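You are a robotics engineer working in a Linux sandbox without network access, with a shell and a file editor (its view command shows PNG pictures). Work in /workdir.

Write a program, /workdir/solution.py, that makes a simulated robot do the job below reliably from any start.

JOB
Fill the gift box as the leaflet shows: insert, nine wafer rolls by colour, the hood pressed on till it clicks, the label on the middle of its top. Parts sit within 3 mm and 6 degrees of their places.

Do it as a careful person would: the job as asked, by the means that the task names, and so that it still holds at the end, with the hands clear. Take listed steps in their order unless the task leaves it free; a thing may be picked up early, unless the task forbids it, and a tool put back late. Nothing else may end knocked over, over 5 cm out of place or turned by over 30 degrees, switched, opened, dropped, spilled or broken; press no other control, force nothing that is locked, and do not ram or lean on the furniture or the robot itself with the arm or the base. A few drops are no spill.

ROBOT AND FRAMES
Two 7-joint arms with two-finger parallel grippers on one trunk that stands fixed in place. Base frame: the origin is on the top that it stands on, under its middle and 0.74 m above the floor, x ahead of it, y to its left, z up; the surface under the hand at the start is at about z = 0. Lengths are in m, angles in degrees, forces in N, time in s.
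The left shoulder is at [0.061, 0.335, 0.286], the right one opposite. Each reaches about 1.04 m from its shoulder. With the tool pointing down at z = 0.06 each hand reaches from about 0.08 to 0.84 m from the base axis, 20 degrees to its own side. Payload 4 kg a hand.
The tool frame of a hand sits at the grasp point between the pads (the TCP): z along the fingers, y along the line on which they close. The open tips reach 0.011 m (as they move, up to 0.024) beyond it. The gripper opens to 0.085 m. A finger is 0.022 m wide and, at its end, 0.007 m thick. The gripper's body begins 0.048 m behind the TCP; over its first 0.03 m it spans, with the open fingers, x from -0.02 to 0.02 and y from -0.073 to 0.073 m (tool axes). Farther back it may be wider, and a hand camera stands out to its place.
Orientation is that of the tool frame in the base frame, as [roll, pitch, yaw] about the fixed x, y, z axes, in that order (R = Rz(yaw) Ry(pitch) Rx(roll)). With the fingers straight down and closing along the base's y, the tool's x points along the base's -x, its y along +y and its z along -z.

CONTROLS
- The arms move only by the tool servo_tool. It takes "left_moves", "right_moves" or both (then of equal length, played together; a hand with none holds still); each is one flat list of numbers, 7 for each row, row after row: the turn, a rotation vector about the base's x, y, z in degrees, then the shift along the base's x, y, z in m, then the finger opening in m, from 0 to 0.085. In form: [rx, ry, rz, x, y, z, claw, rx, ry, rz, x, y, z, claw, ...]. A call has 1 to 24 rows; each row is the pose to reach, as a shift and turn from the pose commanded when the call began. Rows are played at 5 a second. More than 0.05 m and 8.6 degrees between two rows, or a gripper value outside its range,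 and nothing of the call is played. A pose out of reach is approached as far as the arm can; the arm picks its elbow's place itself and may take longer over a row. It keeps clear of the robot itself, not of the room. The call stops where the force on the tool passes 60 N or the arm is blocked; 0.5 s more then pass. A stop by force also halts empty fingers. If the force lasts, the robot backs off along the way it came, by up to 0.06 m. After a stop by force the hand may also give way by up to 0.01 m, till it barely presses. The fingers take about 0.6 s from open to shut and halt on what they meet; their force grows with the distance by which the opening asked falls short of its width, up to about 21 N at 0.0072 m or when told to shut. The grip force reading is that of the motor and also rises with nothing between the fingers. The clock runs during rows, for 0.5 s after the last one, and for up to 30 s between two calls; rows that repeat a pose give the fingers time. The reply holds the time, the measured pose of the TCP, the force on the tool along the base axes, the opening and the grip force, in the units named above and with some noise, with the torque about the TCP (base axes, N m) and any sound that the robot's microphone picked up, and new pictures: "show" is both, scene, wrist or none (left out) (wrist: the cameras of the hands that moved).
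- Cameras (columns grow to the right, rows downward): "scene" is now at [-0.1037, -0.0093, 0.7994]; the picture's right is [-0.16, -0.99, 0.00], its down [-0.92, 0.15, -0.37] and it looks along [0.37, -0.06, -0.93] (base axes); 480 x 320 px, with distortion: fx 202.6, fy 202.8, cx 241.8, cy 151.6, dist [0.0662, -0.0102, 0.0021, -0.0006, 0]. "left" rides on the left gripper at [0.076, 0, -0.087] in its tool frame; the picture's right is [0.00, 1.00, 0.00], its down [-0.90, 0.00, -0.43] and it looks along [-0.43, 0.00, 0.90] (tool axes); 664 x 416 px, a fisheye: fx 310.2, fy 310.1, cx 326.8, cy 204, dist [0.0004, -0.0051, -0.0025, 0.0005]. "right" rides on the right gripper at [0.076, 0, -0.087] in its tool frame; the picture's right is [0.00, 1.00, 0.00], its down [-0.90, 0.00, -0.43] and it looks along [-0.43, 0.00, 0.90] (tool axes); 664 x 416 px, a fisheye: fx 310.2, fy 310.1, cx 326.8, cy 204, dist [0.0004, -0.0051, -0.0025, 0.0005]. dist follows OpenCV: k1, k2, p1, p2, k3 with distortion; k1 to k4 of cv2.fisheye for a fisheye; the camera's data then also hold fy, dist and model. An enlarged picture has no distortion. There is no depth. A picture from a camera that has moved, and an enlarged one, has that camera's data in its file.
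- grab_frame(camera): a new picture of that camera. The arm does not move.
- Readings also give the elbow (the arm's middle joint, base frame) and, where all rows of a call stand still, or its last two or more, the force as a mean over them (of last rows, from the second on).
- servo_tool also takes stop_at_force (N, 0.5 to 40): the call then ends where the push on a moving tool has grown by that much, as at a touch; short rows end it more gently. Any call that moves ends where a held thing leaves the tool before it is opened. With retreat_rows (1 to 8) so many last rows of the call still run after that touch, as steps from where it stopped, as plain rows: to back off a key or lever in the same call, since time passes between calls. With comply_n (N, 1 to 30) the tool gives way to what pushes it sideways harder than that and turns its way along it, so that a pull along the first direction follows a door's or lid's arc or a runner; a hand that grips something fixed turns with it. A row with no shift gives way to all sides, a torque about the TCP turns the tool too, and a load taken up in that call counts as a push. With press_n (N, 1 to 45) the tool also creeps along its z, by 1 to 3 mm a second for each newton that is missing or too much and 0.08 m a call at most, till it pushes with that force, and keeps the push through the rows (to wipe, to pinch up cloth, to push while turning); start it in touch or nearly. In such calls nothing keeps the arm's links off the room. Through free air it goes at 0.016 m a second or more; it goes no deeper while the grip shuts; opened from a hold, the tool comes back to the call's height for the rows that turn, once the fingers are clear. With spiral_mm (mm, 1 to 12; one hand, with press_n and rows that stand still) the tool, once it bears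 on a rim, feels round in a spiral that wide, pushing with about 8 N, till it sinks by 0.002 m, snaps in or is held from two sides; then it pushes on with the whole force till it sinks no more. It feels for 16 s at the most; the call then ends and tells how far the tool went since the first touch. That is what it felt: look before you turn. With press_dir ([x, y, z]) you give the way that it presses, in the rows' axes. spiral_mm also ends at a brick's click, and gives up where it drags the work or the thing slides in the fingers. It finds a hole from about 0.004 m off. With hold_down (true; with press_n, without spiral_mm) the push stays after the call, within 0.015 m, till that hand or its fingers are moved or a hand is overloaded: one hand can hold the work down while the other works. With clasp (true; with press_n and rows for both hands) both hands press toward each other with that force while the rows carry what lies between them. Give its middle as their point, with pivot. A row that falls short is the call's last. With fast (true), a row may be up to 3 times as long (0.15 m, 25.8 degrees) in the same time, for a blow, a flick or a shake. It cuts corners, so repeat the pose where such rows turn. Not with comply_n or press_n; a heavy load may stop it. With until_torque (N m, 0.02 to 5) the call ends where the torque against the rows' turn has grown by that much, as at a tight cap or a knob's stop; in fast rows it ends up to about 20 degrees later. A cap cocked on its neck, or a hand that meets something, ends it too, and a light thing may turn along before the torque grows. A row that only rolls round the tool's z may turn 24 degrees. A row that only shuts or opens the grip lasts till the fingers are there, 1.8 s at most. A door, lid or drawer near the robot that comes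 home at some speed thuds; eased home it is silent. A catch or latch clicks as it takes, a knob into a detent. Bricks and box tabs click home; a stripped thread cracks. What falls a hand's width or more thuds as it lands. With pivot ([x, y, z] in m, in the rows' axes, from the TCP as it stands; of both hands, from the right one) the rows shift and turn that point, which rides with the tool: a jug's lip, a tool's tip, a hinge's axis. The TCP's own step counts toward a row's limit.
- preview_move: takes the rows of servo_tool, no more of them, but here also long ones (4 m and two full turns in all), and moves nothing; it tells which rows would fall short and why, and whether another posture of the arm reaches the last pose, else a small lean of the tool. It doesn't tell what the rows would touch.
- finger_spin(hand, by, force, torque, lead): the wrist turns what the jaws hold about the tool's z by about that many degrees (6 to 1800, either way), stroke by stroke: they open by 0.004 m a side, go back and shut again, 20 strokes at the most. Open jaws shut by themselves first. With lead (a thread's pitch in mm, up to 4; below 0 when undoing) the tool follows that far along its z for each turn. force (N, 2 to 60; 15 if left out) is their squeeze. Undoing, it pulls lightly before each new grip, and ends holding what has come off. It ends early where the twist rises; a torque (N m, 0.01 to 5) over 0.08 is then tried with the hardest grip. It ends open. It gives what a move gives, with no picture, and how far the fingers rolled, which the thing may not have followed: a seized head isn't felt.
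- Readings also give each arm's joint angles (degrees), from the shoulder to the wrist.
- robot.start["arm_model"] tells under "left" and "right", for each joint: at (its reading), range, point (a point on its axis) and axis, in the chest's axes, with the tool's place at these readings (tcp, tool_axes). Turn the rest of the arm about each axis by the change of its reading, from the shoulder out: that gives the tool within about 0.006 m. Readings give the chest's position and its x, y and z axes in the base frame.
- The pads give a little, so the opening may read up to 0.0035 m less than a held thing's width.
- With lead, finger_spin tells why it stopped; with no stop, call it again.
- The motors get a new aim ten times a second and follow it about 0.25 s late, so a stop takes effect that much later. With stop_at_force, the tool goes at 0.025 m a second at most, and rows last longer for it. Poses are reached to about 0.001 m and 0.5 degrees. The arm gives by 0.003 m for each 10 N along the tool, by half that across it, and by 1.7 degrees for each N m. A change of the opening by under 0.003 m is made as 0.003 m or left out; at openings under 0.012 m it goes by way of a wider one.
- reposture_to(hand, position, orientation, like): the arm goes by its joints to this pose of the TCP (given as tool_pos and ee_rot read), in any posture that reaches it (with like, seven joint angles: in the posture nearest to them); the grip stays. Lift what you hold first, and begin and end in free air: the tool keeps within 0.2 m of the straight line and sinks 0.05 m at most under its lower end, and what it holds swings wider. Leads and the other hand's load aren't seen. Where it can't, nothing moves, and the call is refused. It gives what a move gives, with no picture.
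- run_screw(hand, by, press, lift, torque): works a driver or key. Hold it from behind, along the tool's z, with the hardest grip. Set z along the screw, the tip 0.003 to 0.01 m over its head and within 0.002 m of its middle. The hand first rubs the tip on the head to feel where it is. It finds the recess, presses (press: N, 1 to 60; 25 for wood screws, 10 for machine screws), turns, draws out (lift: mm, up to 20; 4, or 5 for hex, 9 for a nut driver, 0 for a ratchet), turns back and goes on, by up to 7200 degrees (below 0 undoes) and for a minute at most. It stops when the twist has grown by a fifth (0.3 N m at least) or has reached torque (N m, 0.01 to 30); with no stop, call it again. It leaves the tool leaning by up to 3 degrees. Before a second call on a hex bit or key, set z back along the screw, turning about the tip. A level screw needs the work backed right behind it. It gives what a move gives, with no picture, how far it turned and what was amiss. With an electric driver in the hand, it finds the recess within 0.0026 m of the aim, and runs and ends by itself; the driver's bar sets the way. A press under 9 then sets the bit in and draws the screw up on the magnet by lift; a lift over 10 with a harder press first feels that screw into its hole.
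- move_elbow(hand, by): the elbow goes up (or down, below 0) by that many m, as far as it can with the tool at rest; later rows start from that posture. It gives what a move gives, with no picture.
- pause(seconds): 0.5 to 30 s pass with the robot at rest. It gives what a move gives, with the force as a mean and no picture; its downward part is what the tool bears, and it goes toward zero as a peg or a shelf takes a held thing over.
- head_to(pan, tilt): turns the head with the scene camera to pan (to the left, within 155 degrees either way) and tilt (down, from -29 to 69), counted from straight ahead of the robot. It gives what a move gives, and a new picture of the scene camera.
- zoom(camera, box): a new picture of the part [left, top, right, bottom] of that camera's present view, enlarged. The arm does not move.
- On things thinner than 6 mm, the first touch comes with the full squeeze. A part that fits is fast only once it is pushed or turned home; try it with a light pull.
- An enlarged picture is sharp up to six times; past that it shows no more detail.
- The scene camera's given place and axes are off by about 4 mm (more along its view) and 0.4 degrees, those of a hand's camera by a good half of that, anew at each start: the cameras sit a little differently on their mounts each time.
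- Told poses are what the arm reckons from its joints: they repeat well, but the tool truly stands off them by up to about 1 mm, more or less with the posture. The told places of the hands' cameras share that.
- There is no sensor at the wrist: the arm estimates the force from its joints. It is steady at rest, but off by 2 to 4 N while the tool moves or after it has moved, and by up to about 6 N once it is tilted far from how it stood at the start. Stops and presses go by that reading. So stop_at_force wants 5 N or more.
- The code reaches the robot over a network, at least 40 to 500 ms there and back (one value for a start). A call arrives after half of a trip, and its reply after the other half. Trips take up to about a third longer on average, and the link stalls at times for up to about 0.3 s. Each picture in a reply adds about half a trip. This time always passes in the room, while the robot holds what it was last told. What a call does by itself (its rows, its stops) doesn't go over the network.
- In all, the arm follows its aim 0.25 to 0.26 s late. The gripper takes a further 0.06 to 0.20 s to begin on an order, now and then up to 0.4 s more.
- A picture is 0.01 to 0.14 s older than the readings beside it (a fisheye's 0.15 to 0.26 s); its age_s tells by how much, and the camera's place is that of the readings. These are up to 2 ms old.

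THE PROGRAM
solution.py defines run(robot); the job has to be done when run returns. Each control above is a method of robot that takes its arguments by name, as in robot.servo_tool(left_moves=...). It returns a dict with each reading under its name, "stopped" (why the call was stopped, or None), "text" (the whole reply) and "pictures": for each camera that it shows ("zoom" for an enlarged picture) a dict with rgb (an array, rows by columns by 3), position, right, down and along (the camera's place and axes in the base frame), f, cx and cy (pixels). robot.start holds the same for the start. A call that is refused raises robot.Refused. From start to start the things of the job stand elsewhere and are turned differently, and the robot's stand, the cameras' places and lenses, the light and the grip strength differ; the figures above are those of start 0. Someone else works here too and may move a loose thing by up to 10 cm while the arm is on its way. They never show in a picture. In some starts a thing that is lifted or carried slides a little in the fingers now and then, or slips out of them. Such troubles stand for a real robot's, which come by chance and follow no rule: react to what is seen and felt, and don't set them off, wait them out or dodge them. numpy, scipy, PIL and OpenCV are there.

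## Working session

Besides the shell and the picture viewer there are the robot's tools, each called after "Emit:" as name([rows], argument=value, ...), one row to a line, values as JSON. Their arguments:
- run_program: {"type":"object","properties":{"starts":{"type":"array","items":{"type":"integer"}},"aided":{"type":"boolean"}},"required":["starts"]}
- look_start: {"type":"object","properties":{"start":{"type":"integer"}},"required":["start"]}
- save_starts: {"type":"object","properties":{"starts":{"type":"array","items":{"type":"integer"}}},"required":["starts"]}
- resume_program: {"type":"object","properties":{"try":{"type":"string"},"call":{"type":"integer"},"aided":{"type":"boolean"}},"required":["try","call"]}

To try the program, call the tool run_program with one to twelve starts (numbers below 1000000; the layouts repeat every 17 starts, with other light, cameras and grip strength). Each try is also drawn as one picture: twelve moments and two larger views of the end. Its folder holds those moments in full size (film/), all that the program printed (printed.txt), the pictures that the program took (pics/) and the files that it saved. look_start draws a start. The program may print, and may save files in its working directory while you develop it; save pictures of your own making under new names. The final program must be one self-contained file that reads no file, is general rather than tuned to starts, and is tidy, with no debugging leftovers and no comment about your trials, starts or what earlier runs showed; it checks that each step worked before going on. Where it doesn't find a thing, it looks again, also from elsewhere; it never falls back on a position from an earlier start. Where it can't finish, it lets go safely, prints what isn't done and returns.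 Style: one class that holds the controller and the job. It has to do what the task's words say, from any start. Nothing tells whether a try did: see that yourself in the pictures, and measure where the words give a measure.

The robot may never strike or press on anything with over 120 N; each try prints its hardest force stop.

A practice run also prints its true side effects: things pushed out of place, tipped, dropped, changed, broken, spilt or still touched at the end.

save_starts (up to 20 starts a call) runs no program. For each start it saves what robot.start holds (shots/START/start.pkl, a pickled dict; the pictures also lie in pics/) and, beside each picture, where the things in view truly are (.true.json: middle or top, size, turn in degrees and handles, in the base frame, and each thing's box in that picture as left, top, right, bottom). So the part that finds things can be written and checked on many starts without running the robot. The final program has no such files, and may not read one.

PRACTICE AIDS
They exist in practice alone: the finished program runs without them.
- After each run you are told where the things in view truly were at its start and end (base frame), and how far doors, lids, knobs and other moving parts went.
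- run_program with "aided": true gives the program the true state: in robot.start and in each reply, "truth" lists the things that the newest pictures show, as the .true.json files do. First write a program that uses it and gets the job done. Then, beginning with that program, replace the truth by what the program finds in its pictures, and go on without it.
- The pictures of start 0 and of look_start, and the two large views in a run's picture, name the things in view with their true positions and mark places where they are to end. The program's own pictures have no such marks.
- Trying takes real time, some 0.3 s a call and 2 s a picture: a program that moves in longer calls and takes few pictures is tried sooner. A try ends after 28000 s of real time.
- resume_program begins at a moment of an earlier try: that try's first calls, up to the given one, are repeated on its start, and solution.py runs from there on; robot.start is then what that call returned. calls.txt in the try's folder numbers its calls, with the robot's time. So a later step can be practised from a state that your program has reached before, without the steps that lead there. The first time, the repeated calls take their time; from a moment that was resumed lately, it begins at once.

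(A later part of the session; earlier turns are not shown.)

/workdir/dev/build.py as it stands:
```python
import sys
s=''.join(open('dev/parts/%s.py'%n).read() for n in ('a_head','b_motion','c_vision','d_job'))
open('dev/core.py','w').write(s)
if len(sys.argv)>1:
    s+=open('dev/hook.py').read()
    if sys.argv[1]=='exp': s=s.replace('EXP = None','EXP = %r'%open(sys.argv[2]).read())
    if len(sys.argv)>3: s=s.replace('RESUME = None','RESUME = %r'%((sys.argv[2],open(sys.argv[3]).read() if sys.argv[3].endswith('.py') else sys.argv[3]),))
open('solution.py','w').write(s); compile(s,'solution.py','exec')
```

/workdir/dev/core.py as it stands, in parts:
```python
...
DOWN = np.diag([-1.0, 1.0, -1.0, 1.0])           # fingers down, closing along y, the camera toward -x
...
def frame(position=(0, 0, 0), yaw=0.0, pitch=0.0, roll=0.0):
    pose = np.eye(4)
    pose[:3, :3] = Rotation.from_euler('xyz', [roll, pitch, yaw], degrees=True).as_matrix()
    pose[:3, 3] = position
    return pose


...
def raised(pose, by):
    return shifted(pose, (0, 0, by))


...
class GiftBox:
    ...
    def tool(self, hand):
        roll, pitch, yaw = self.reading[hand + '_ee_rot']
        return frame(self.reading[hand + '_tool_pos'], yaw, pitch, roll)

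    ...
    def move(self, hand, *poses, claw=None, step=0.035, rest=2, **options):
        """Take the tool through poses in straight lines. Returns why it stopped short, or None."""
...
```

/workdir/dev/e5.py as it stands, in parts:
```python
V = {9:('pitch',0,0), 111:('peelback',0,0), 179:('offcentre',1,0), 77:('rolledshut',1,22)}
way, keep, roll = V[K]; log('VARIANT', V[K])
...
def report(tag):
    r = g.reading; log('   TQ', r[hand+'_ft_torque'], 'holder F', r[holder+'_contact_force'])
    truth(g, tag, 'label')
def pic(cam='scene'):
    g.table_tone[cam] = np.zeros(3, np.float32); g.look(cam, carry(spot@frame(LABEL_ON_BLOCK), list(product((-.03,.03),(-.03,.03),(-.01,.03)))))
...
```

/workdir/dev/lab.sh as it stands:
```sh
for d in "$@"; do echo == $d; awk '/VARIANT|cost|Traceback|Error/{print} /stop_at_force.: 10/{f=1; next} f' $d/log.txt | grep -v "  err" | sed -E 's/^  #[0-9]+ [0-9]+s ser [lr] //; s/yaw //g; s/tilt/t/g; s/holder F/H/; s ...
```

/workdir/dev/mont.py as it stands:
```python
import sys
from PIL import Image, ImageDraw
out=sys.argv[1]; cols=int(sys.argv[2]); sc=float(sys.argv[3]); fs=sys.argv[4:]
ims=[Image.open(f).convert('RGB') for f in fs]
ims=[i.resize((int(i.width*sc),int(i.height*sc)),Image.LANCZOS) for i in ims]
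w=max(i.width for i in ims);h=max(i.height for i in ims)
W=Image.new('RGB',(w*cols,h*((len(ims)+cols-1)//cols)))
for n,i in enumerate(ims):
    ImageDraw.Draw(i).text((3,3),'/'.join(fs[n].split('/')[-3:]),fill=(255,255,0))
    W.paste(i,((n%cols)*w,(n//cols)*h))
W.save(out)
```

View /tmp/m.png

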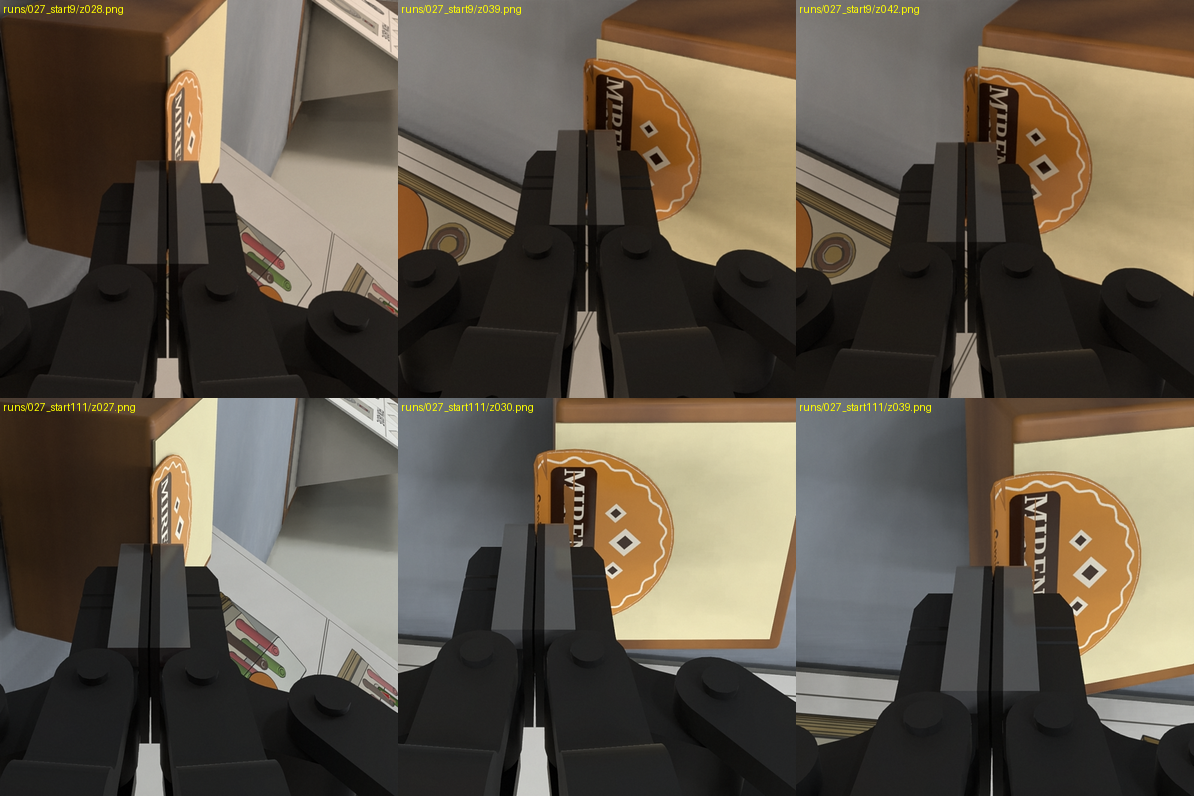

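```bash
cd /workdir; bash dev/lab.sh runs/025_start298 runs/023_start162 runs/020_start111 runs/025_start315 | cut -c1-200; grep -n "def \|V = " runs/020_start111/solution.py | tail -3; python - <<'EOF'
import re
for r in ('020_start111','023_start162'):
    s=open(f'/workdir/runs/{r}/solution.py').read()
    i=s.index('\nEXP = '); print(eval(s[i+7:s.index('\n',i+1)])); print('-----')
EOF
```

```text
== runs/025_start298
 VARIANT ('roll' 0 0.014 1) [479.3 -49.9 57.4] F [2.9 -3.0 1.3] g 0.4 30.4 TQ [-0.32 0.19 0.29] H [0.7 0.3 -0.9] [-0.01 -0.01 0.08] T first label [475 -13 48] 6.0 t 0 z [44 53] | block [473 12 23] 6.0
 TQ [-0.32 0.19 0.29] H [0.7 0.3 -0.9] [-0.01 -0.01 0.08] T shut label [475 -13 48] 6.0 t 0 z [44 53] | block [473 12 23] 6.0 t 0 z [0 46]
 [479.0 -49.9 57.6] F [3.1 -3.1 1.2] g 0.8 31.1 TQ [-0.3 0.03 0.54] H [1.6 0.6 -1.2] [-0.14 0.27 -0.12] T roll 1 label [475 -13 49] 5.0 t 1 z [44 53] | block [472 12 23] 6.0 t 1 z [0 46]
 [478.9 -50.2 58.0] F [2.8 -3.6 -0.4] g 0.4 30.6 TQ [0.02 0.16 0.25] H [0.9 -0.2 -1.6] [-0.06 0.15 0.05] T roll 2 label [475 -13 49] 5.0 t 4 z [44 54] | block [472 12 23] 6.0 t 0 z [0 46]
 [479.1 -50.2 58.4] F [2.0 -3.0 0.2] g 0.4 30.8 TQ [-0.27 0.06 0.06] H [1.3 0.7 -1.9] [-0.08 0.14 0.09] T roll 3 label [476 -13 49] 3.0 t 8 z [44 55] | block [472 12 23] 6.0 t 0 z [0 46]
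 [479.0 -50.2 59.0] F [4.0 -3.4 1.3] g 0.4 30.9 TQ [-0.38 0.25 0.39] H [0.9 0.7 -1.5] [-0.11 0.11 0.06] T roll 4 label [475 -13 50] 3.0 t 8 z [44 56] | block [472 12 23] 6.0 t 0 z [0 46]
 [478.4 -50.3 59.5] F [2.9 -3.2 1.2] g 0.4 30.6 TQ [-0.2 0.08 0.36] H [1.1 0.4 -2.0] [-0.1 0.17 0.07] T roll 5 label [475 -13 50] 2.0 t 13 z [44 56] | block [472 12 23] 6.0 t 0 z [0 46]
 [478.6 -50.3 59.7] F [3.1 -3.2 0.3] g 0.4 30.2 TQ [-0.16 0.06 0.32] H [1.0 0.4 -1.8] [-0.08 0.13 0.06] T roll 6 label [476 -13 51] 2.0 t 17 z [44 59] | block [472 12 23] 6.0 t 0 z [0 46]
 [478.3 -50.5 71.3] F [1.7 -2.0 0.0] g 0.4 30.7 TQ [-0.27 0.14 0.13] H [0.9 0.5 -1.7] [-0.11 0.15 0.06] T lift label [475 -13 61] 3.0 t 13 z [54 68] | block [472 12 23] 6.0 t 0 z [0 46]
== runs/023_start162
 VARIANT roll cost (np.float64(18.548439509829848) array([ -1.1909 63.0626 0. 121.0922 79.7262 -70.6873 94.3481])) [0.0189 0.2899 0.4827 0.5062 0.4827 0.4827 0.0529 0.0556 0.0794 0.0538 0.0373 0.2406 
 [462.4 -49.8 57.5] F [0.2 -1.2 1.5] g 1.3 26.2 TQ [-0.2 -0.12 0.58] H [2.1 0.3 0.8] [0.13 0.46 -0.12] T roll 1 label [469 -13 49] -10.0 t 1 z [44 54] | block [473 12 24] -10.0 t 1 z [0 47]
 [463.1 -49.7 58.5] F [3.5 0.3 0.4] g 0.3 25.7 TQ [0.06 0.35 0.47] H [-0.4 0.0 -0.7] [0.11 0.03 -0.02] T roll 2 label [470 -13 50] -12.0 t 12 z [44 55] | block [473 12 23] -10.0 t 0 z [0 46]
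 [462.8 -50.1 60.1] F [2.8 -0.7 1.3] g 0.3 26.3 TQ [-0.03 0.33 0.35] H [-0.5 -0.1 -0.6] [0.1 0.03 -0.02] T roll 3 label [470 -14 51] -13.0 t 15 z [44 57] | block [473 12 23] -10.0 t 0 z [0 46]
 [462.8 -50.0 60.2] F [1.7 -0.8 2.0] g 0.3 25.6 TQ [-0.15 0.21 0.22] H [-0.2 -0.1 -0.6] [0.12 0.02 -0.03] T roll 4 label [471 -15 54] -14.0 t 28 z [43 65] | block [473 12 23] -10.0 t 0 z [0 46]
 [462.9 -50.0 60.8] F [1.9 -0.4 1.0] g 0.3 25.8 TQ [-0.04 0.2 0.23] H [-0.2 -0.1 -0.6] [0.11 0.01 -0.03] T roll 5 label [472 -16 55] -16.0 t 33 z [43 68] | block [473 12 23] -10.0 t 0 z [0 46]
 [462.6 -49.9 62.3] F [1.7 -1.5 0.9] g 0.3 25.2 TQ [0.03 0.2 0.18] H [-0.2 0.1 -0.6] [0.11 0.01 -0.04] T roll 6 label [471 -16 56] -18.0 t 34 z [43 69] | block [473 12 23] -10.0 t 0 z [0 46]
 [463.1 -50.0 62.6] F [1.4 -1.5 0.7] g 0.3 25.7 TQ [0.17 0.18 0.19] H [-0.1 0.2 -0.7] [0.11 0.01 -0.03] T roll 7 label [472 -17 57] -19.0 t 39 z [42 71] | block [473 12 23] -10.0 t 0 z [0 46]
 [462.9 -50.1 63.7] F [3.1 -2.2 0.9] g 0.3 25.8 TQ [0.15 0.25 0.46] H [-0.1 0.2 -0.7] [0.11 0.02 -0.03] T roll 8 label [473 -18 57] -21.0 t 43 z [41 74] | block [473 12 23] -10.0 t 0 z [0 46]
 [463.0 -50.2 76.1] F [2.2 -1.2 1.1] g 0.3 26.0 TQ [0.04 0.16 0.28] H [-0.1 0.2 -0.8] [0.11 0.02 -0.03] T lift label [471 -14 66] -20.0 t 31 z [54 79] | block [473 12 23] -10.0 t 0 z [0 46]
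== runs/020_start111
 VARIANT 50 24 0 up [415.0 -1.5 56.2] F [1.9 -1.8 -1.8] g 0.4 15.1 T shut label [443 18 48] -96.0 t 55 z [27 70] | block [475 11 23] -99.0 t 0 z [0 46]
 [414.9 -1.5 58.8] F [1.4 -1.7 -1.7] g 0.4 15.7 T up 3 label [444 18 51] -97.0 t 49 z [31 71] | block [475 11 23] -99.0 t 0 z [0 46]
 [415.0 -1.6 62.0] F [2.3 -1.5 -2.5] g 0.4 15.8 T up 6 label [445 17 53] -96.0 t 45 z [35 72] | block [475 11 23] -99.0 t 0 z [0 46]
 [415.0 -1.5 66.0] F [2.6 -1.6 -2.9] g 0.4 15.9 T up 10 label [446 17 57] -96.0 t 40 z [40 74] | block [475 11 23] -99.0 t 0 z [0 46]
 [415.3 -1.6 71.0] F [2.4 -1.5 -2.5] g 0.4 16.0 T up 15 label [447 16 61] -95.0 t 35 z [46 76] | block [475 11 23] -99.0 t 0 z [0 46]
 [415.1 -1.4 75.3] F [2.2 -0.6 -2.0] g 0.4 16.1 T up 20 label [448 16 66] -94.0 t 30 z [53 79] | block [475 11 23] -99.0 t 0 z [0 46]
 [415.0 -1.6 85.6] F [1.2 -0.5 -2.6] g 0.4 15.3 T up 30 label [449 15 75] -94.0 t 24 z [65 85] | block [475 11 23] -99.0 t 0 z [0 46]
 [415.1 -1.5 101.0] F [1.1 -0.9 -1.9] g 0.4 16.0 T up 45 label [449 14 89] -93.0 t 18 z [80 97] | block [475 11 23] -99.0 t 0 z [0 46]
== runs/025_start315
 VARIANT ('deep' 0 0.009 0) [477.2 -44.7 55.7] F [-1.6 -3.7 -1.1] g 0.3 26.4 TQ [0.43 -0.22 -0.03] H [-0.6 -0.3 -2.1] [0.01 -0.03 -0.04] T first label [474 -13 49] 5.0 t 1 z [44 53] | block [472 13 23
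 TQ [0.43 -0.22 -0.03] H [-0.6 -0.3 -2.1] [0.01 -0.03 -0.04] T shut label [474 -13 49] 5.0 t 1 z [44 53] | block [472 13 23] 5.0 t 1 z [0 46]
 [477.6 -44.3 57.7] F [-0.5 -3.3 -1.6] g 0.3 27.0 TQ [0.36 -0.02 -0.01] H [-0.6 -0.3 -2.1] [0.03 -0.02 -0.04] T deep 1 label [475 -13 51] 5.0 t 2 z [46 55] | block [473 12 24] 5.0 t 2 z [0 48]
 [477.8 -44.4 59.4] F [-0.3 -2.6 -1.9] g 0.3 26.2 TQ [0.47 0.0 -0.05] H [-0.6 -0.2 -2.1] [0.01 -0.02 -0.04] T deep 2 label [475 -13 52] 5.0 t 4 z [48 57] | block [473 11 25] 5.0 t 4 z [0 50]
 [477.7 -44.7 61.6] F [0.2 -3.2 -2.1] g 0.3 26.3 TQ [0.57 -0.05 0.04] H [-0.6 -0.3 -2.1] [0.03 -0.02 -0.04] T deep 3 label [475 -13 54] 5.0 t 6 z [49 59] | block [473 10 26] 5.0 t 6 z [0 52]
 [477.6 -44.5 63.6] F [-0.3 -2.9 -2.4] g 0.3 26.6 TQ [0.55 0.02 0.01] H [-0.5 -0.2 -2.2] [0.02 -0.02 -0.03] T deep 4 label [475 -13 55] 5.0 t 8 z [50 61] | block [473 9 27] 5.0 t 8 z [0 54]
 [477.9 -44.4 65.0] F [-0.4 -3.7 -0.7] g 0.3 26.8 TQ [0.34 -0.07 0.13] H [-0.5 -0.3 -2.1] [0.01 -0.02 -0.04] T deep 5 label [475 -13 56] 5.0 t 9 z [51 62] | block [473 9 28] 5.0 t 9 z [0 55]
 [477.8 -44.5 66.7] F [-0.1 -3.4 -0.6] g 0.3 26.2 TQ [0.21 -0.02 0.15] H [-0.7 -0.3 -2.1] [0.02 -0.05 -0.03] T deep 6 label [475 -13 58] 5.0 t 12 z [52 64] | block [473 8 28] 5.0 t 12 z [0 57]
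 [477.5 -44.2 78.3] F [0.9 -2.9 -0.6] g 0.3 26.8 TQ [0.27 0.0 0.18] H [-0.6 -0.2 -2.1] [0.01 -0.03 -0.03] T lift label [475 -14 66] 5.0 t 26 z [55 76] | block [474 -1 34] 5.0 t 26 z [0 68]
1403:def from_truth(g, T):
1406:def truth(g, tag, *names, cam='scene'):
1410:def run(robot):
log('cwd', os.getcwd(), K)
V = {43:(0,45,0,'up'), 60:(0,45,1,'up'), 77:(0,24,1,'up'), 94:(0,45,1,'arc'), 111:(50,24,0,'up'), 128:(90,20,0,'up')}
skew, tilt, comp, way = V.get(K, (0,45,1,'up'))
log('VARIANT', skew, tilt, comp, way)
g.unfold()
g.call('head_to', pan=0, tilt=60)
from_truth(g, g.robot.start['truth']); 
for h in HANDS: g.park(h)
T = truth(g, 'start', 'label'); from_truth(g, T)
lab = [t for t in T if t['name']=='gift label'][0]
label = frame((*lab['centre'][:2], .0463), yaw_of(g.at['block']))
opts = [(g.effort(h, label@g.label_hold(skew, tilt, f), .016, ('block',)), h, f) for h in HANDS for f in (90,-90)]
log(opts); _, hand, flip = min(opts)
hold = g.label_hold(skew, tilt, flip)
if comp: hold = frame((0,-.008,0), roll=-tilt)@frame((0,.008,0))@g.label_hold(skew, 0, flip)
grasp = label@hold
log(P(grasp), P(label@g.label_hold(skew, tilt, flip)))
g.go(hand, g.drawn_back(grasp, .03), .016)
g.move(hand, grasp, step=.005, stop_at_force=10)
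g.grip(hand, 0)
truth(g, 'shut', 'label')
for up in (3, 6, 10, 15, 20, 30, 45):
    p = raised(grasp, up/1000)
    if way == 'arc': p = g.drawn_back(p, -up/1000*np.tan(np.radians(tilt/2)))
    g.move(hand, p, step=.002)
    truth(g, 'up %d' % up, 'label')

-----
V = {145:'up', 162:'roll', 179:'yaw', 196:'pitch', 213:'back', 230:'rollfree'}
way = V[K]; log('VARIANT', way)
g.unfold()
g.call('head_to', pan=0, tilt=60)
from_truth(g, g.robot.start['truth'])
for h in HANDS: g.park(h)
T = truth(g, 'start', 'label'); from_truth(g, T)
lab = [t for t in T if t['name']=='gift label'][0]
home = g.at['block'] = frame((*lab['centre'][:2], 0), yaw_of(g.at['block'])) @ frame((0,.025,0))
holder, hand, flip = 'left', 'right', -90
hold = g.pinch(frame((0, -0.012 if way != 'pitch' else .008, 0.02)), -90, 12, .07)
spot = home @ frame(yaw=90)
g.go(holder, raised(home@hold, .05), OPEN); g.glide(holder, home@hold, step=.01); g.seize(holder, 'block', home, .06); del g.at['block']
g.glide(holder, *[g.tool_for(holder, p) for p in g.slide_way(home, spot)+[spot]], step=.012)
T = truth(g, 'turned', 'label'); lab = [t for t in T if t['name']=='gift label'][0]
spot = frame((*lab['centre'][:2], 0), lab['yaw']) @ frame((0,.025,0))
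if way == 'rollfree': g.release(holder, OPEN)
bent = g.label_bent(spot); grasp = bent @ g.label_hold(flip)
log('cost', g.posture(hand, grasp, .016), g.gaps(hand, g.posture(hand, grasp, .016)[1], .016))
g.go(hand, g.drawn_back(grasp, .07), .016)
g.glide(hand, g.drawn_back(grasp, .02), step=.015); g.move(hand, grasp, step=.005, stop_at_force=10)
g.grip(hand, 0)
def report(tag):
    r = g.reading; log('   TQ', r[hand+'_ft_torque'], 'holder F', r[holder+'_contact_force'], r[holder+'_ft_torque'], r.get('heard'))
    truth(g, tag, 'label')
def pic():
    g.table_tone[hand] = np.zeros(3, np.float32); g.look(hand, carry(spot@frame(LABEL_ON_BLOCK), list(product((-.03,.03),(-.03,.03),(-.01,.03)))))
report('shut'); pic()
hinge = spot @ frame(LABEL_ON_BLOCK, 90) @ frame((-.008,0,0))
for i in range(1, 9):
    if way == 'up': p = raised(grasp, .003*i)
    if way == 'back': p = g.drawn_back(grasp, .0015*i)
    if way.startswith('roll'): p = raised(grasp @ frame(yaw=4*i), .0008*i)
    if way == 'yaw': p = hinge @ frame(yaw=3*i) @ inv(hinge) @ grasp
    if way == 'pitch': p = raised(hinge @ frame(pitch=3*i) @ inv(hinge) @ grasp, .0015*i)
    g.move(hand, p, step=.002, rest=3); report('%s %d' % (way, i))
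    if i % 4 == 0: pic()
g.move(hand, raised(g.tool(hand), .012), step=.002); report('lift'); pic()

-----
```

```bash
cd /workdir
python - <<'EOF'
s=open('/workdir/dev/e5.py').read()
s=s.replace("V = {9:('pitch',0,0), 111:('peelback',0,0), 179:('offcentre',1,0), 77:('rolledshut',1,22)}","V = {9:('bigroll',1,0), 111:('down',0,0), 179:('offcentre',0,0), 77:('downroll',0,0)}")
i=s.index("if way == 'pitch':")
s=s[:i]+'''
if way == 'bigroll':
    for a in range(10, 46, 5):
        g.move(hand, raised(grasp @ frame(yaw=a), .001), step=.002, rest=3); report('roll %d' % a)
    pic(hand); g.move(hand, raised(grasp, .002), step=.002, rest=3); report('back')
if way in ('down', 'offcentre'):
    for i in range(1, 8):
        g.move(hand, raised(grasp, -.0012*i), step=.002, rest=3); report('down %d' % i)
    pic(hand); g.move(hand, raised(grasp, .002), step=.002, rest=3); report('back')
if way == 'downroll':
    for i in range(0, 7):
        g.move(hand, raised(grasp @ frame(yaw=4*i), -.003), step=.002, rest=3); report('roll %d' % (4*i))
    pic(hand); g.move(hand, raised(grasp, .002), step=.002, rest=3); report('back')
g.move(hand, raised(g.tool(hand), .008), step=.002); report('lift'); pic(hand)
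'''
open('/workdir/dev/e5.py','w').write(s)
EOF
python dev/build.py exp dev/e5.py
```

```text
(no output)
```

Emit:
run_program(starts=[9,111,179,77], aided=true)

```text
start 9: the program ran to its end; ended at 78 s after 46 calls; force stops 0; side effects: gift label block is still touched; gift label is still touched; picture: runs/028_start9/film.png
truly, at the start (base frame, m): gift box base middle [0.311, -0.084, 0.01], turned -28.0 degrees; holed insert middle [0.245, 0.183, 0.015], turned 78.0 degrees; pink wafer roll middle [0.265, -0.268, 0.048], turned -90.0 degrees; pink wafer roll middle [0.265, -0.32, 0.048], turned -90.0 degrees; pink wafer roll middle [0.265, -0.372, 0.048], turned -90.0 degrees; pink wafer roll middle [0.315, -0.268, 0.048], turned -90.0 degrees; chocolate wafer roll middle [0.315, -0.32, 0.048], turned -90.0 degrees; chocolate wafer roll middle [0.315, -0.372, 0.048], turned -90.0 degrees; green wafer roll middle [0.365, -0.268, 0.048], turned -90.0 degrees; green wafer roll middle [0.365, -0.32, 0.048], turned -90.0 degrees; green wafer roll middle [0.365, -0.372, 0.048], turned -90.0 degrees; gift label middle [0.448, 0.015, 0.046], turned -99.0 degrees; clear hood middle [0.35, 0.142, 0.043], turned -99.0 degrees; leaflet middle [0.644, -0.021, 0.133], turned -90.0 degrees; label block middle [0.474, 0.011, 0.023], turned -99.0 degrees; roll rack middle [0.315, -0.32, 0.015], turned -90.0 degrees
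truly, at the end (base frame, m): gift box base middle [0.311, -0.084, 0.01], turned -28.0 degrees; holed insert middle [0.245, 0.183, 0.015], turned 78.0 degrees; pink wafer roll middle [0.265, -0.268, 0.048], turned -90.0 degrees; pink wafer roll middle [0.265, -0.32, 0.048], turned -90.0 degrees; pink wafer roll middle [0.265, -0.372, 0.048], turned -90.0 degrees; pink wafer roll middle [0.315, -0.268, 0.048], turned -90.0 degrees; chocolate wafer roll middle [0.315, -0.32, 0.048], turned -90.0 degrees; chocolate wafer roll middle [0.315, -0.372, 0.048], turned -90.0 degrees; green wafer roll middle [0.365, -0.268, 0.048], turned -90.0 degrees; green wafer roll middle [0.365, -0.32, 0.048], turned -90.0 degrees; green wafer roll middle [0.365, -0.372, 0.048], turned -90.0 degrees; gift label middle [0.476, -0.013, 0.055], turned 6.0 degrees; clear hood middle [0.35, 0.142, 0.043], turned -99.0 degrees; label block middle [0.473, 0.012, 0.024], turned 5.0 degrees; leaflet middle [0.644, -0.021, 0.133], turned -90.0 degrees; roll rack middle [0.315, -0.32, 0.015], turned -90.0 degrees

start 111: the program ran to its end; ended at 83 s after 47 calls; force stops 0; side effects: gift label is still touched; picture: runs/028_start111/film.png
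truly, at the start (base frame, m): gift box base middle [0.311, -0.084, 0.01], turned -28.0 degrees; holed insert middle [0.245, 0.183, 0.015], turned 78.0 degrees; pink wafer roll middle [0.265, -0.268, 0.048], turned -90.0 degrees; pink wafer roll middle [0.265, -0.32, 0.048], turned -90.0 degrees; pink wafer roll middle [0.265, -0.372, 0.048], turned -90.0 degrees; pink wafer roll middle [0.315, -0.268, 0.048], turned -90.0 degrees; chocolate wafer roll middle [0.315, -0.32, 0.048], turned -90.0 degrees; chocolate wafer roll middle [0.315, -0.372, 0.048], turned -90.0 degrees; green wafer roll middle [0.365, -0.268, 0.048], turned -90.0 degrees; green wafer roll middle [0.365, -0.32, 0.048], turned -90.0 degrees; green wafer roll middle [0.365, -0.372, 0.048], turned -90.0 degrees; gift label middle [0.448, 0.015, 0.046], turned -99.0 degrees; clear hood middle [0.35, 0.142, 0.043], turned -99.0 degrees; leaflet middle [0.644, -0.021, 0.133], turned -90.0 degrees; label block middle [0.474, 0.011, 0.023], turned -99.0 degrees; roll rack middle [0.315, -0.32, 0.015], turned -90.0 degrees
truly, at the end (base frame, m): gift box base middle [0.311, -0.084, 0.01], turned -28.0 degrees; holed insert middle [0.245, 0.183, 0.015], turned 78.0 degrees; pink wafer roll middle [0.265, -0.268, 0.048], turned -90.0 degrees; pink wafer roll middle [0.265, -0.32, 0.048], turned -90.0 degrees; pink wafer roll middle [0.265, -0.372, 0.048], turned -90.0 degrees; pink wafer roll middle [0.315, -0.268, 0.048], turned -90.0 degrees; chocolate wafer roll middle [0.315, -0.32, 0.048], turned -90.0 degrees; chocolate wafer roll middle [0.315, -0.372, 0.048], turned -90.0 degrees; green wafer roll middle [0.365, -0.268, 0.048], turned -90.0 degrees; green wafer roll middle [0.365, -0.32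, 0.048], turned -90.0 degrees; green wafer roll middle [0.365, -0.372, 0.048], turned -90.0 degrees; gift label middle [0.475, -0.012, 0.048], turned 6.0 degrees; clear hood middle [0.35, 0.142, 0.043], turned -99.0 degrees; label block middle [0.472, 0.013, 0.023], turned 6.0 degrees; leaflet middle [0.644, -0.021, 0.133], turned -90.0 degrees; roll rack middle [0.315, -0.32, 0.015], turned -90.0 degrees

start 179: the program ran to its end; ended at 79 s after 47 calls; force stops 0; side effects: gift label is still touched; picture: runs/028_start179/film.png
truly, at the start (base frame, m): gift box base middle [0.311, -0.085, 0.01], turned -28.0 degrees; holed insert middle [0.245, 0.183, 0.015], turned 78.0 degrees; pink wafer roll middle [0.265, -0.268, 0.048], turned -90.0 degrees; pink wafer roll middle [0.265, -0.32, 0.048], turned -90.0 degrees; pink wafer roll middle [0.265, -0.372, 0.048], turned -90.0 degrees; pink wafer roll middle [0.315, -0.268, 0.048], turned -90.0 degrees; chocolate wafer roll middle [0.315, -0.32, 0.048], turned -90.0 degrees; chocolate wafer roll middle [0.315, -0.372, 0.048], turned -90.0 degrees; green wafer roll middle [0.365, -0.268, 0.048], turned -90.0 degrees; green wafer roll middle [0.365, -0.32, 0.048], turned -90.0 degrees; green wafer roll middle [0.365, -0.372, 0.048], turned -90.0 degrees; gift label middle [0.448, 0.015, 0.046], turned -100.0 degrees; clear hood middle [0.35, 0.142, 0.043], turned -99.0 degrees; label block middle [0.474, 0.011, 0.023], turned -100.0 degrees; leaflet middle [0.644, -0.022, 0.133], turned -90.0 degrees; roll rack middle [0.315, -0.32, 0.015], turned -90.0 degrees
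truly, at the end (base frame, m): gift box base middle [0.311, -0.085, 0.01], turned -28.0 degrees; holed insert middle [0.245, 0.183, 0.015], turned 78.0 degrees; pink wafer roll middle [0.265, -0.268, 0.048], turned -90.0 degrees; pink wafer roll middle [0.265, -0.32, 0.048], turned -90.0 degrees; pink wafer roll middle [0.265, -0.372, 0.048], turned -90.0 degrees; pink wafer roll middle [0.315, -0.268, 0.048], turned -90.0 degrees; chocolate wafer roll middle [0.315, -0.32, 0.048], turned -90.0 degrees; chocolate wafer roll middle [0.315, -0.372, 0.048], turned -90.0 degrees; green wafer roll middle [0.365, -0.268, 0.048], turned -90.0 degrees; green wafer roll middle [0.365, -0.32, 0.048], turned -90.0 degrees; green wafer roll middle [0.365, -0.372, 0.048], turned -90.0 degrees; gift label middle [0.475, -0.012, 0.048], turned 5.0 degrees; clear hood middle [0.35, 0.142, 0.043], turned -99.0 degrees; label block middle [0.473, 0.013, 0.023], turned 5.0 degrees; leaflet middle [0.644, -0.022, 0.133], turned -90.0 degrees; roll rack middle [0.315, -0.32, 0.015], turned -90.0 degrees

start 77: the program ran to its end; ended at 80 s after 47 calls; force stops 0; side effects: gift label is still touched; picture: runs/028_start77/film.png
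truly, at the start (base frame, m): gift box base middle [0.311, -0.084, 0.01], turned -28.0 degrees; holed insert middle [0.245, 0.183, 0.015], turned 78.0 degrees; pink wafer roll middle [0.265, -0.268, 0.048], turned -90.0 degrees; pink wafer roll middle [0.265, -0.32, 0.048], turned -90.0 degrees; pink wafer roll middle [0.265, -0.372, 0.048], turned -90.0 degrees; pink wafer roll middle [0.315, -0.268, 0.048], turned -90.0 degrees; chocolate wafer roll middle [0.315, -0.32, 0.048], turned -90.0 degrees; chocolate wafer roll middle [0.315, -0.372, 0.048], turned -90.0 degrees; green wafer roll middle [0.365, -0.268, 0.048], turned -90.0 degrees; green wafer roll middle [0.365, -0.32, 0.048], turned -90.0 degrees; green wafer roll middle [0.365, -0.372, 0.048], turned -90.0 degrees; gift label middle [0.448, 0.015, 0.046], turned -99.0 degrees; clear hood middle [0.35, 0.142, 0.043], turned -99.0 degrees; label block middle [0.474, 0.011, 0.023], turned -99.0 degrees; leaflet middle [0.644, -0.021, 0.133], turned -90.0 degrees; roll rack middle [0.315, -0.32, 0.015], turned -90.0 degrees
truly, at the end (base frame, m): gift box base middle [0.311, -0.084, 0.01], turned -28.0 degrees; holed insert middle [0.245, 0.183, 0.015], turned 78.0 degrees; pink wafer roll middle [0.265, -0.268, 0.048], turned -90.0 degrees; pink wafer roll middle [0.265, -0.32, 0.048], turned -90.0 degrees; pink wafer roll middle [0.265, -0.372, 0.048], turned -90.0 degrees; pink wafer roll middle [0.315, -0.268, 0.048], turned -90.0 degrees; chocolate wafer roll middle [0.315, -0.32, 0.048], turned -90.0 degrees; chocolate wafer roll middle [0.315, -0.372, 0.048], turned -90.0 degrees; green wafer roll middle [0.365, -0.268, 0.048], turned -90.0 degrees; green wafer roll middle [0.365, -0.32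, 0.048], turned -90.0 degrees; green wafer roll middle [0.365, -0.372, 0.048], turned -90.0 degrees; gift label middle [0.475, -0.016, 0.05], turned 3.0 degrees; clear hood middle [0.35, 0.142, 0.043], turned -99.0 degrees; label block middle [0.474, 0.009, 0.024], turned 3.0 degrees; leaflet middle [0.644, -0.021, 0.133], turned -90.0 degrees; roll rack middle [0.315, -0.32, 0.015], turned -90.0 degrees
```

```bash
cd /workdir; bash dev/lab.sh runs/028_start* | cut -c1-200
```

```text
== runs/028_start111
 VARIANT ('down' 0 0) [478.1 -49.8 57.0] F [0.0 0.7 0.9] g 0.4 15.8 TQ [-0.25 0.07 -0.05] H [1.2 -0.1 -1.2] T shut label [475 -13 48] 5.0 t 0 z [44 53] | block [472 12 23] 5.0 t 0 z [0 46]
 [478.0 -49.8 56.0] F [-1.3 -0.8 1.8] g 0.4 16.0 TQ [-0.09 0.09 0.05] H [1.1 -0.1 -1.2] T down 1 label [474 -13 48] 6.0 t 0 z [44 52] | block [472 12 23] 6.0 t 0 z [0 46]
 [478.0 -49.9 55.9] F [-1.3 -1.0 3.3] g 0.4 15.4 TQ [-0.03 0.08 0.07] H [1.2 -0.1 -1.2] T down 2 label [474 -13 48] 6.0 t 0 z [44 52] | block [472 12 23] 6.0 t 0 z [0 46]
 [478.1 -49.9 55.8] F [-1.7 -2.2 8.8] g 0.4 15.7 TQ [0.11 0.15 0.08] H [1.1 -0.1 -1.2] T down 3 label [474 -13 48] 6.0 t 0 z [44 52] | block [472 12 23] 6.0 t 0 z [0 46]
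 [478.1 -50.2 54.7] F [-2.2 -0.4 13.0] g 1.2 16.6 TQ [0.1 0.18 0.33] H [1.1 -0.1 -1.2] T down 4 label [474 -14 47] 6.0 t 0 z [44 50] | block [472 12 23] 6.0 t 0 z [0 46]
 [478.4 -50.5 52.9] F [-3.5 -2.3 15.7] g 2.7 18.4 TQ [0.27 0.2 0.2] H [1.1 0.0 -1.2] T down 5 label [475 -14 47] 6.0 t 0 z [46 47] | block [472 12 23] 6.0 t 0 z [0 46]
 [478.5 -50.5 51.2] F [-3.9 -4.1 19.5] g 4.0 20.4 TQ [0.19 0.18 0.15] H [1.1 0.0 -1.2] T down 6 label [475 -14 46] 6.0 t 0 z [44 47] | block [472 12 23] 6.0 t 0 z [0 46]
 [478.3 -50.6 49.8] F [-4.8 -4.8 19.8] g 5.2 21.6 TQ [0.46 0.25 0.19] H [1.0 -0.1 -1.2] T down 7 label [475 -13 45] 6.0 t 0 z [41 48] | block [472 12 23] 6.0 t 0 z [0 46]
 [479.0 -49.8 53.9] F [-1.5 -1.5 8.3] g 2.4 18.3 TQ [0.27 0.15 0.02] H [1.0 -0.1 -1.3] T back label [475 -12 47] 6.0 t 0 z [45 48] | block [472 13 23] 6.0 t 0 z [0 46]
 [478.2 -49.2 57.1] F [1.0 2.3 -0.4] g 0.8 16.4 TQ [0.14 0.0 -0.02] H [1.1 -0.1 -1.3] T lift label [475 -12 48] 6.0 t 0 z [43 53] | block [472 13 23] 6.0 t 0 z [0 46]
== runs/028_start179
 VARIANT ('offcentre' 0 0) [464.7 -48.7 56.6] F [-1.6 1.7 -1.7] g 0.3 16.9 TQ [-0.22 -0.25 0.0] H [3.4 0.9 1.1] T shut label [475 -13 49] 5.0 t 1 z [44 53] | block [472 12 23] 5.0 t 1 z [0 46]
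 [464.8 -48.8 55.5] F [-1.2 1.5 -0.6] g 0.3 16.0 TQ [-0.28 -0.22 -0.09] H [3.3 1.0 1.0] T down 1 label [475 -13 48] 5.0 t 0 z [44 52] | block [472 12 23] 5.0 t 0 z [0 46]
 [464.7 -48.6 55.6] F [-2.3 0.4 2.2] g 0.3 16.4 TQ [-0.06 -0.08 -0.01] H [3.4 0.9 1.1] T down 2 label [475 -13 48] 5.0 t 0 z [44 52] | block [472 12 23] 5.0 t 0 z [0 46]
 [464.8 -48.7 55.3] F [-3.3 -1.1 7.8] g 0.3 16.3 TQ [0.08 -0.1 -0.03] H [3.3 1.0 0.9] T down 3 label [475 -13 48] 5.0 t 0 z [44 52] | block [472 12 23] 5.0 t 0 z [0 46]
 [466.0 -47.7 54.9] F [-4.4 -2.4 15.7] g 0.8 16.7 TQ [0.13 -0.07 -0.03] H [3.3 0.9 1.0] T down 4 label [476 -12 48] 5.0 t 0 z [44 51] | block [473 13 23] 5.0 t 0 z [0 46]
 [466.1 -48.5 52.5] F [-4.1 -3.2 19.8] g 3.2 19.5 TQ [0.17 -0.18 -0.28] H [3.2 0.8 0.9] T down 5 label [476 -13 46] 5.0 t 0 z [46 47] | block [473 13 23] 5.0 t 0 z [0 46]
 [465.8 -48.5 51.1] F [-1.1 -3.0 22.6] g 4.8 20.7 TQ [0.54 -0.24 -0.32] H [3.3 0.8 0.8] T down 6 label [476 -12 46] 5.0 t 0 z [44 47] | block [473 13 23] 5.0 t 0 z [0 46]
 [466.0 -48.6 49.5] F [-2.4 -3.7 27.0] g 6.4 23.7 TQ [0.68 -0.18 -0.42] H [3.4 1.0 1.1] T down 7 label [476 -12 45] 5.0 t 0 z [41 49] | block [473 13 23] 5.0 t 0 z [0 46]
 [466.1 -49.2 51.7] F [0.8 -2.2 16.6] g 4.5 21.3 TQ [0.27 -0.16 -0.5] H [3.0 1.0 0.9] T back label [476 -12 46] 5.0 t 0 z [44 47] | block [473 13 23] 5.0 t 0 z [0 46]
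 [465.1 -48.3 56.4] F [1.2 1.3 7.9] g 0.8 16.7 TQ [0.22 -0.28 -0.48] H [3.2 0.9 1.0] T lift label [475 -12 48] 5.0 t 0 z [44 52] | block [473 13 23] 5.0 t 0 z [0 46]
== runs/028_start77
 VARIANT ('downroll' 0 0) [479.6 -49.7 56.7] F [-0.9 3.8 -0.1] g 0.5 19.1 TQ [-0.07 0.09 0.11] H [0.1 0.8 0.1] T shut label [476 -13 48] 6.0 t 0 z [44 53] | block [473 12 23] 6.0 t 0 z [0 46]
 [480.0 -49.7 56.0] F [-0.2 1.7 3.9] g 0.5 18.8 TQ [0.07 0.08 0.15] H [0.0 0.9 0.1] T roll 0 label [476 -13 48] 6.0 t 0 z [44 52] | block [473 12 23] 6.0 t 0 z [0 46]
 [480.5 -49.4 56.3] F [-0.2 2.2 8.0] g 1.3 18.9 TQ [-0.05 -0.12 0.13] H [0.0 0.8 0.0] T roll 4 label [477 -13 49] 5.0 t 1 z [44 53] | block [474 13 24] 5.0 t 1 z [0 47]
 [479.6 -49.6 55.5] F [-1.8 0.9 12.0] g 2.7 20.8 TQ [0.0 -0.33 0.1] H [0.0 0.8 -0.1] T roll 8 label [476 -13 48] 5.0 t 0 z [44 52] | block [473 13 23] 5.0 t 0 z [0 46]
 [479.6 -50.0 55.4] F [-2.1 1.9 12.9] g 4.0 22.5 TQ [0.04 -0.23 0.3] H [0.0 1.0 0.1] T roll 12 label [476 -13 48] 5.0 t 1 z [44 52] | block [474 13 24] 5.0 t 1 z [0 47]
 [479.6 -49.8 55.2] F [-2.2 0.7 14.0] g 5.3 24.0 TQ [0.19 -0.13 0.31] H [0.0 0.9 0.1] T roll 16 label [476 -13 48] 5.0 t 1 z [43 52] | block [474 13 23] 5.0 t 1 z [0 47]
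 [479.5 -49.9 55.2] F [-2.8 0.6 13.4] g 6.0 24.8 TQ [0.25 -0.26 0.29] H [-0.1 0.8 0.0] T roll 20 label [476 -13 48] 4.0 t 2 z [43 53] | block [474 13 24] 4.0 t 2 z [0 48]
 [479.7 -49.6 55.2] F [-1.9 0.6 14.9] g 7.3 25.9 TQ [0.06 -0.18 0.33] H [0.1 0.8 -0.1] T roll 24 label [476 -13 48] 3.0 t 2 z [43 53] | block [474 13 24] 3.0 t 2 z [0 48]
 [480.0 -51.0 55.6] F [0.0 1.3 7.5] g 0.5 18.8 TQ [-0.07 0.19 0.07] H [0.1 0.7 0.0] T back label [476 -15 47] 3.0 t 4 z [43 51] | block [475 12 25] 3.0 t 4 z [0 50]
 [479.2 -51.8 59.0] F [-0.3 2.3 -0.8] g 0.5 19.1 TQ [-0.27 0.09 0.11] H [0.1 0.8 0.0] T lift label [475 -16 50] 3.0 t 2 z [46 55] | block [474 9 24] 3.0 t 2 z [0 48]
== runs/028_start9
 VARIANT ('bigroll' 1 0) [478.4 -50.5 57.1] F [-0.2 0.9 -0.9] g 0.4 13.6 TQ [-0.15 0.13 0.26] H [-0.1 2.3 1.6] T shut label [475 -13 49] 5.0 t 1 z [45 53] | block [473 12 23] 5.0 t 1 z [0 47]
 [478.6 -50.3 57.8] F [-0.3 0.7 -0.7] g 3.3 16.2 TQ [-0.25 0.01 0.23] H [-0.1 2.3 3.0] T roll 10 label [475 -12 50] 5.0 t 1 z [45 56] | block [472 12 24] 5.0 t 1 z [0 48]
 [478.6 -50.4 57.4] F [-1.0 -0.9 -0.9] g 4.4 17.8 TQ [-0.08 -0.1 0.38] H [-0.3 1.9 3.0] T roll 15 label [475 -13 50] 5.0 t 1 z [45 56] | block [472 12 24] 5.0 t 1 z [0 48]
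 [478.7 -50.6 57.8] F [0.0 -1.2 -1.3] g 5.5 19.8 TQ [0.0 -0.05 0.18] H [-0.1 2.1 3.5] T roll 20 label [475 -13 51] 5.0 t 2 z [45 57] | block [472 12 24] 5.0 t 2 z [0 48]
 [478.2 -50.6 57.2] F [1.2 0.1 -1.0] g 7.3 20.8 TQ [-0.05 -0.11 0.23] H [-0.7 1.8 3.6] T roll 25 label [475 -13 51] 5.0 t 1 z [44 57] | block [472 12 24] 5.0 t 1 z [0 48]
 [478.4 -50.6 57.1] F [-1.4 1.3 0.5] g 8.4 20.8 TQ [-0.36 -0.16 0.06] H [-0.8 1.5 3.6] T roll 30 label [475 -13 51] 5.0 t 2 z [44 57] | block [472 12 24] 5.0 t 2 z [0 48]
 [478.6 -50.4 57.1] F [-0.3 -0.6 -0.7] g 9.2 20.6 TQ [-0.18 -0.18 0.23] H [-1.0 2.2 3.9] T roll 35 label [475 -13 51] 5.0 t 2 z [44 58] | block [472 12 24] 5.0 t 2 z [0 48]
 [478.3 -50.3 57.3] F [-0.1 -1.3 0.7] g 10.3 20.9 TQ [-0.41 -0.14 0.02] H [-1.5 2.7 4.1] T roll 40 label [474 -12 52] 5.0 t 2 z [44 59] | block [472 12 24] 5.0 t 2 z [0 48]
 [478.4 -50.6 57.5] F [-0.2 1.2 -0.2] g 11.7 21.2 TQ [-0.23 -0.08 0.2] H [-1.3 2.1 4.3] T roll 45 label [474 -13 52] 5.0 t 2 z [44 60] | block [472 12 24] 5.0 t 2 z [0 49]
 [478.5 -50.1 58.9] F [-0.8 0.9 -0.1] g 0.4 14.1 TQ [-0.08 0.18 0.07] H [0.8 0.7 2.7] T back label [476 -12 51] 6.0 t 7 z [47 55] | block [473 12 24] 5.0 t 2 z [0 47]
 [478.4 -50.0 66.4] F [-0.2 1.6 -0.7] g 0.4 13.7 TQ [-0.1 0.13 0.2] H [1.1 0.6 3.1] T lift label [476 -13 55] 6.0 t 19 z [46 63] | block [473 12 24] 5.0 t 2 z [0 47]
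```

```bash
cd /workdir; python dev/mont.py /tmp/m.png 3 0.65 runs/028_start9/z0*.png runs/028_start111/z0*.png
```

```text
(no output)
```

View /tmp/m.png

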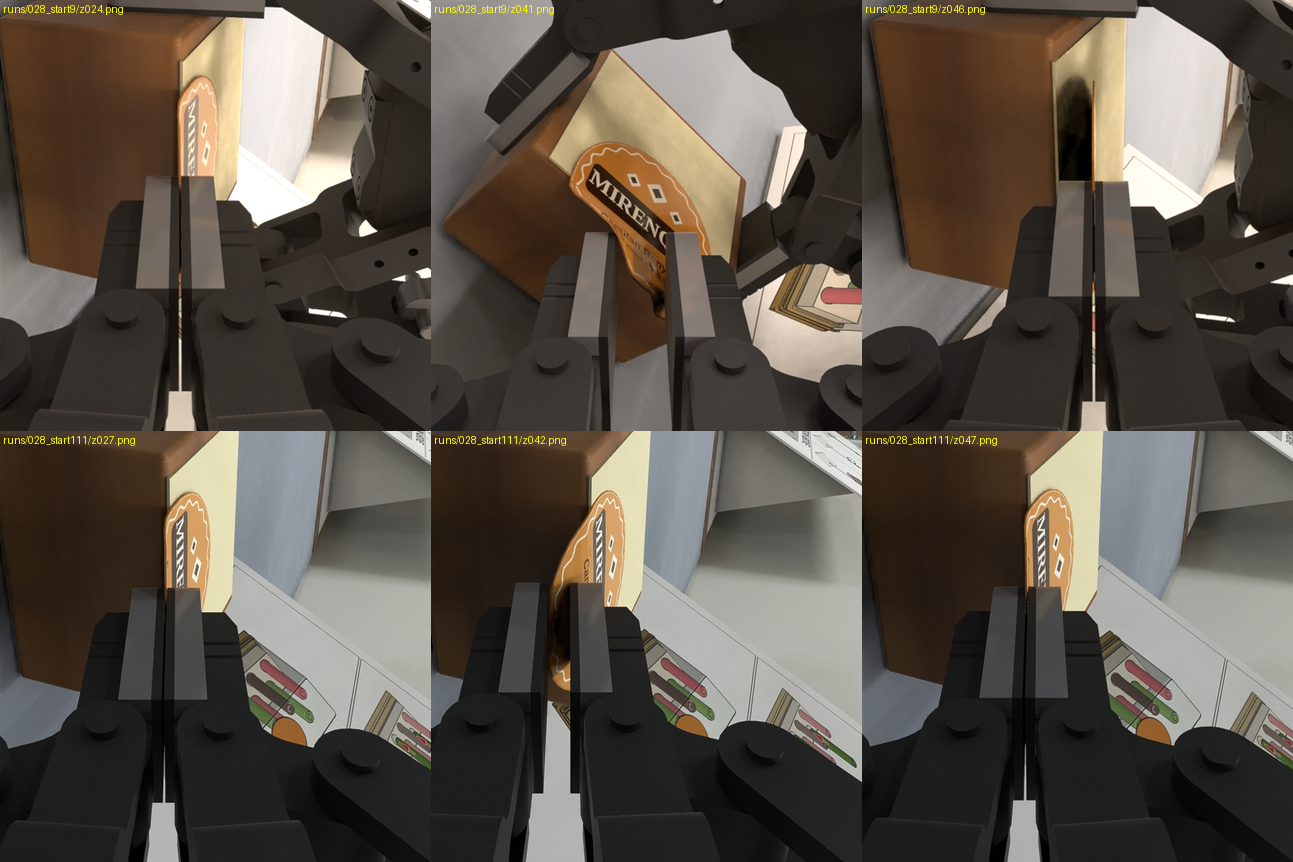

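```bash
cd /workdir; bash dev/lab.sh runs/025_start247 runs/020_start128 | cut -c1-220 | head -14; ls runs/025_start247/*.png runs/020_start111/*.png runs/008_start0/ ; python dev/mont.py /tmp/m.png 2 0.8 runs/025_start247/z0*.png
```

```text
== runs/025_start247
 VARIANT ('deep' 0 0.0065 0) [477.2 -43.2 54.5] F [1.5 -1.5 0.5] g 0.4 31.0 TQ [-0.25 0.05 0.52] H [2.7 -1.5 1.3] [0.33 0.74 -0.08] T first label [474 -13 49] 5.0 t 1 z [44 53] | block [472 12 23] 5.0 t 1 z [0 46]
 TQ [-0.25 0.05 0.52] H [2.7 -1.5 1.3] [0.33 0.74 -0.08] T shut label [474 -13 49] 5.0 t 1 z [44 53] | block [472 12 23] 5.0 t 1 z [0 46]
 [477.6 -43.3 56.3] F [1.5 -0.7 -0.9] g 0.4 30.6 TQ [-0.16 0.1 0.41] H [2.6 -1.5 1.4] [0.32 0.73 -0.07] T deep 1 label [474 -13 51] 5.0 t 2 z [46 55] | block [473 11 24] 5.0 t 2 z [0 48]
 [477.4 -43.1 58.3] F [0.6 0.2 0.0] g 0.4 30.8 TQ [-0.29 -0.02 0.46] H [2.6 -1.4 1.3] [0.31 0.74 -0.08] T deep 2 label [474 -13 52] 5.0 t 4 z [48 56] | block [473 11 25] 5.0 t 4 z [0 50]
 [477.6 -43.2 59.8] F [0.9 0.1 -0.5] g 0.4 30.4 TQ [-0.15 0.1 0.54] H [2.5 -1.5 1.2] [0.31 0.73 -0.06] T deep 3 label [474 -13 54] 5.0 t 6 z [49 58] | block [472 10 26] 5.0 t 6 z [0 51]
 [477.4 -42.9 62.1] F [2.6 -0.5 -0.2] g 0.4 31.0 TQ [-0.26 0.14 0.58] H [2.5 -1.6 1.2] [0.35 0.72 -0.07] T deep 4 label [474 -13 55] 4.0 t 8 z [50 60] | block [473 9 27] 4.0 t 8 z [0 53]
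 [477.6 -43.1 64.0] F [1.1 0.5 -0.6] g 0.4 30.2 TQ [-0.26 -0.02 0.39] H [2.5 -1.6 1.2] [0.34 0.73 -0.08] T deep 5 label [474 -13 56] 4.0 t 10 z [51 62] | block [473 8 28] 4.0 t 10 z [0 55]
 [477.3 -43.3 66.1] F [2.3 0.2 0.3] g 0.4 30.6 TQ [-0.33 0.19 0.6] H [2.5 -1.6 1.3] [0.34 0.72 -0.09] T deep 6 label [474 -14 58] 4.0 t 12 z [52 65] | block [473 7 29] 4.0 t 12 z [0 58]
 [477.0 -42.9 77.7] F [2.0 0.5 0.3] g 0.4 31.0 TQ [-0.31 0.09 0.67] H [2.3 -1.6 1.3] [0.33 0.69 -0.07] T lift label [474 -15 66] 4.0 t 26 z [56 76] | block [473 -1 34] 4.0 t 26 z [0 68]
== runs/020_start128
runs/020_start111/film.png
runs/025_start247/film.png
runs/025_start247/z028.png
runs/025_start247/z043.png

runs/008_start0/:
a_l.pkl
a_l.png
a_r.pkl
a_r.png
b_l.pkl
b_l.png
b_r.pkl
b_r.png
c_l.pkl
c_l.png
c_r.pkl
c_r.png
calls.txt
d_l.pkl
d_l.png
d_r.pkl
d_r.png
e_l.pkl
e_l.png
e_r.pkl
e_r.png
film
film.png
log.txt
pics
printed.txt
solution.py
```

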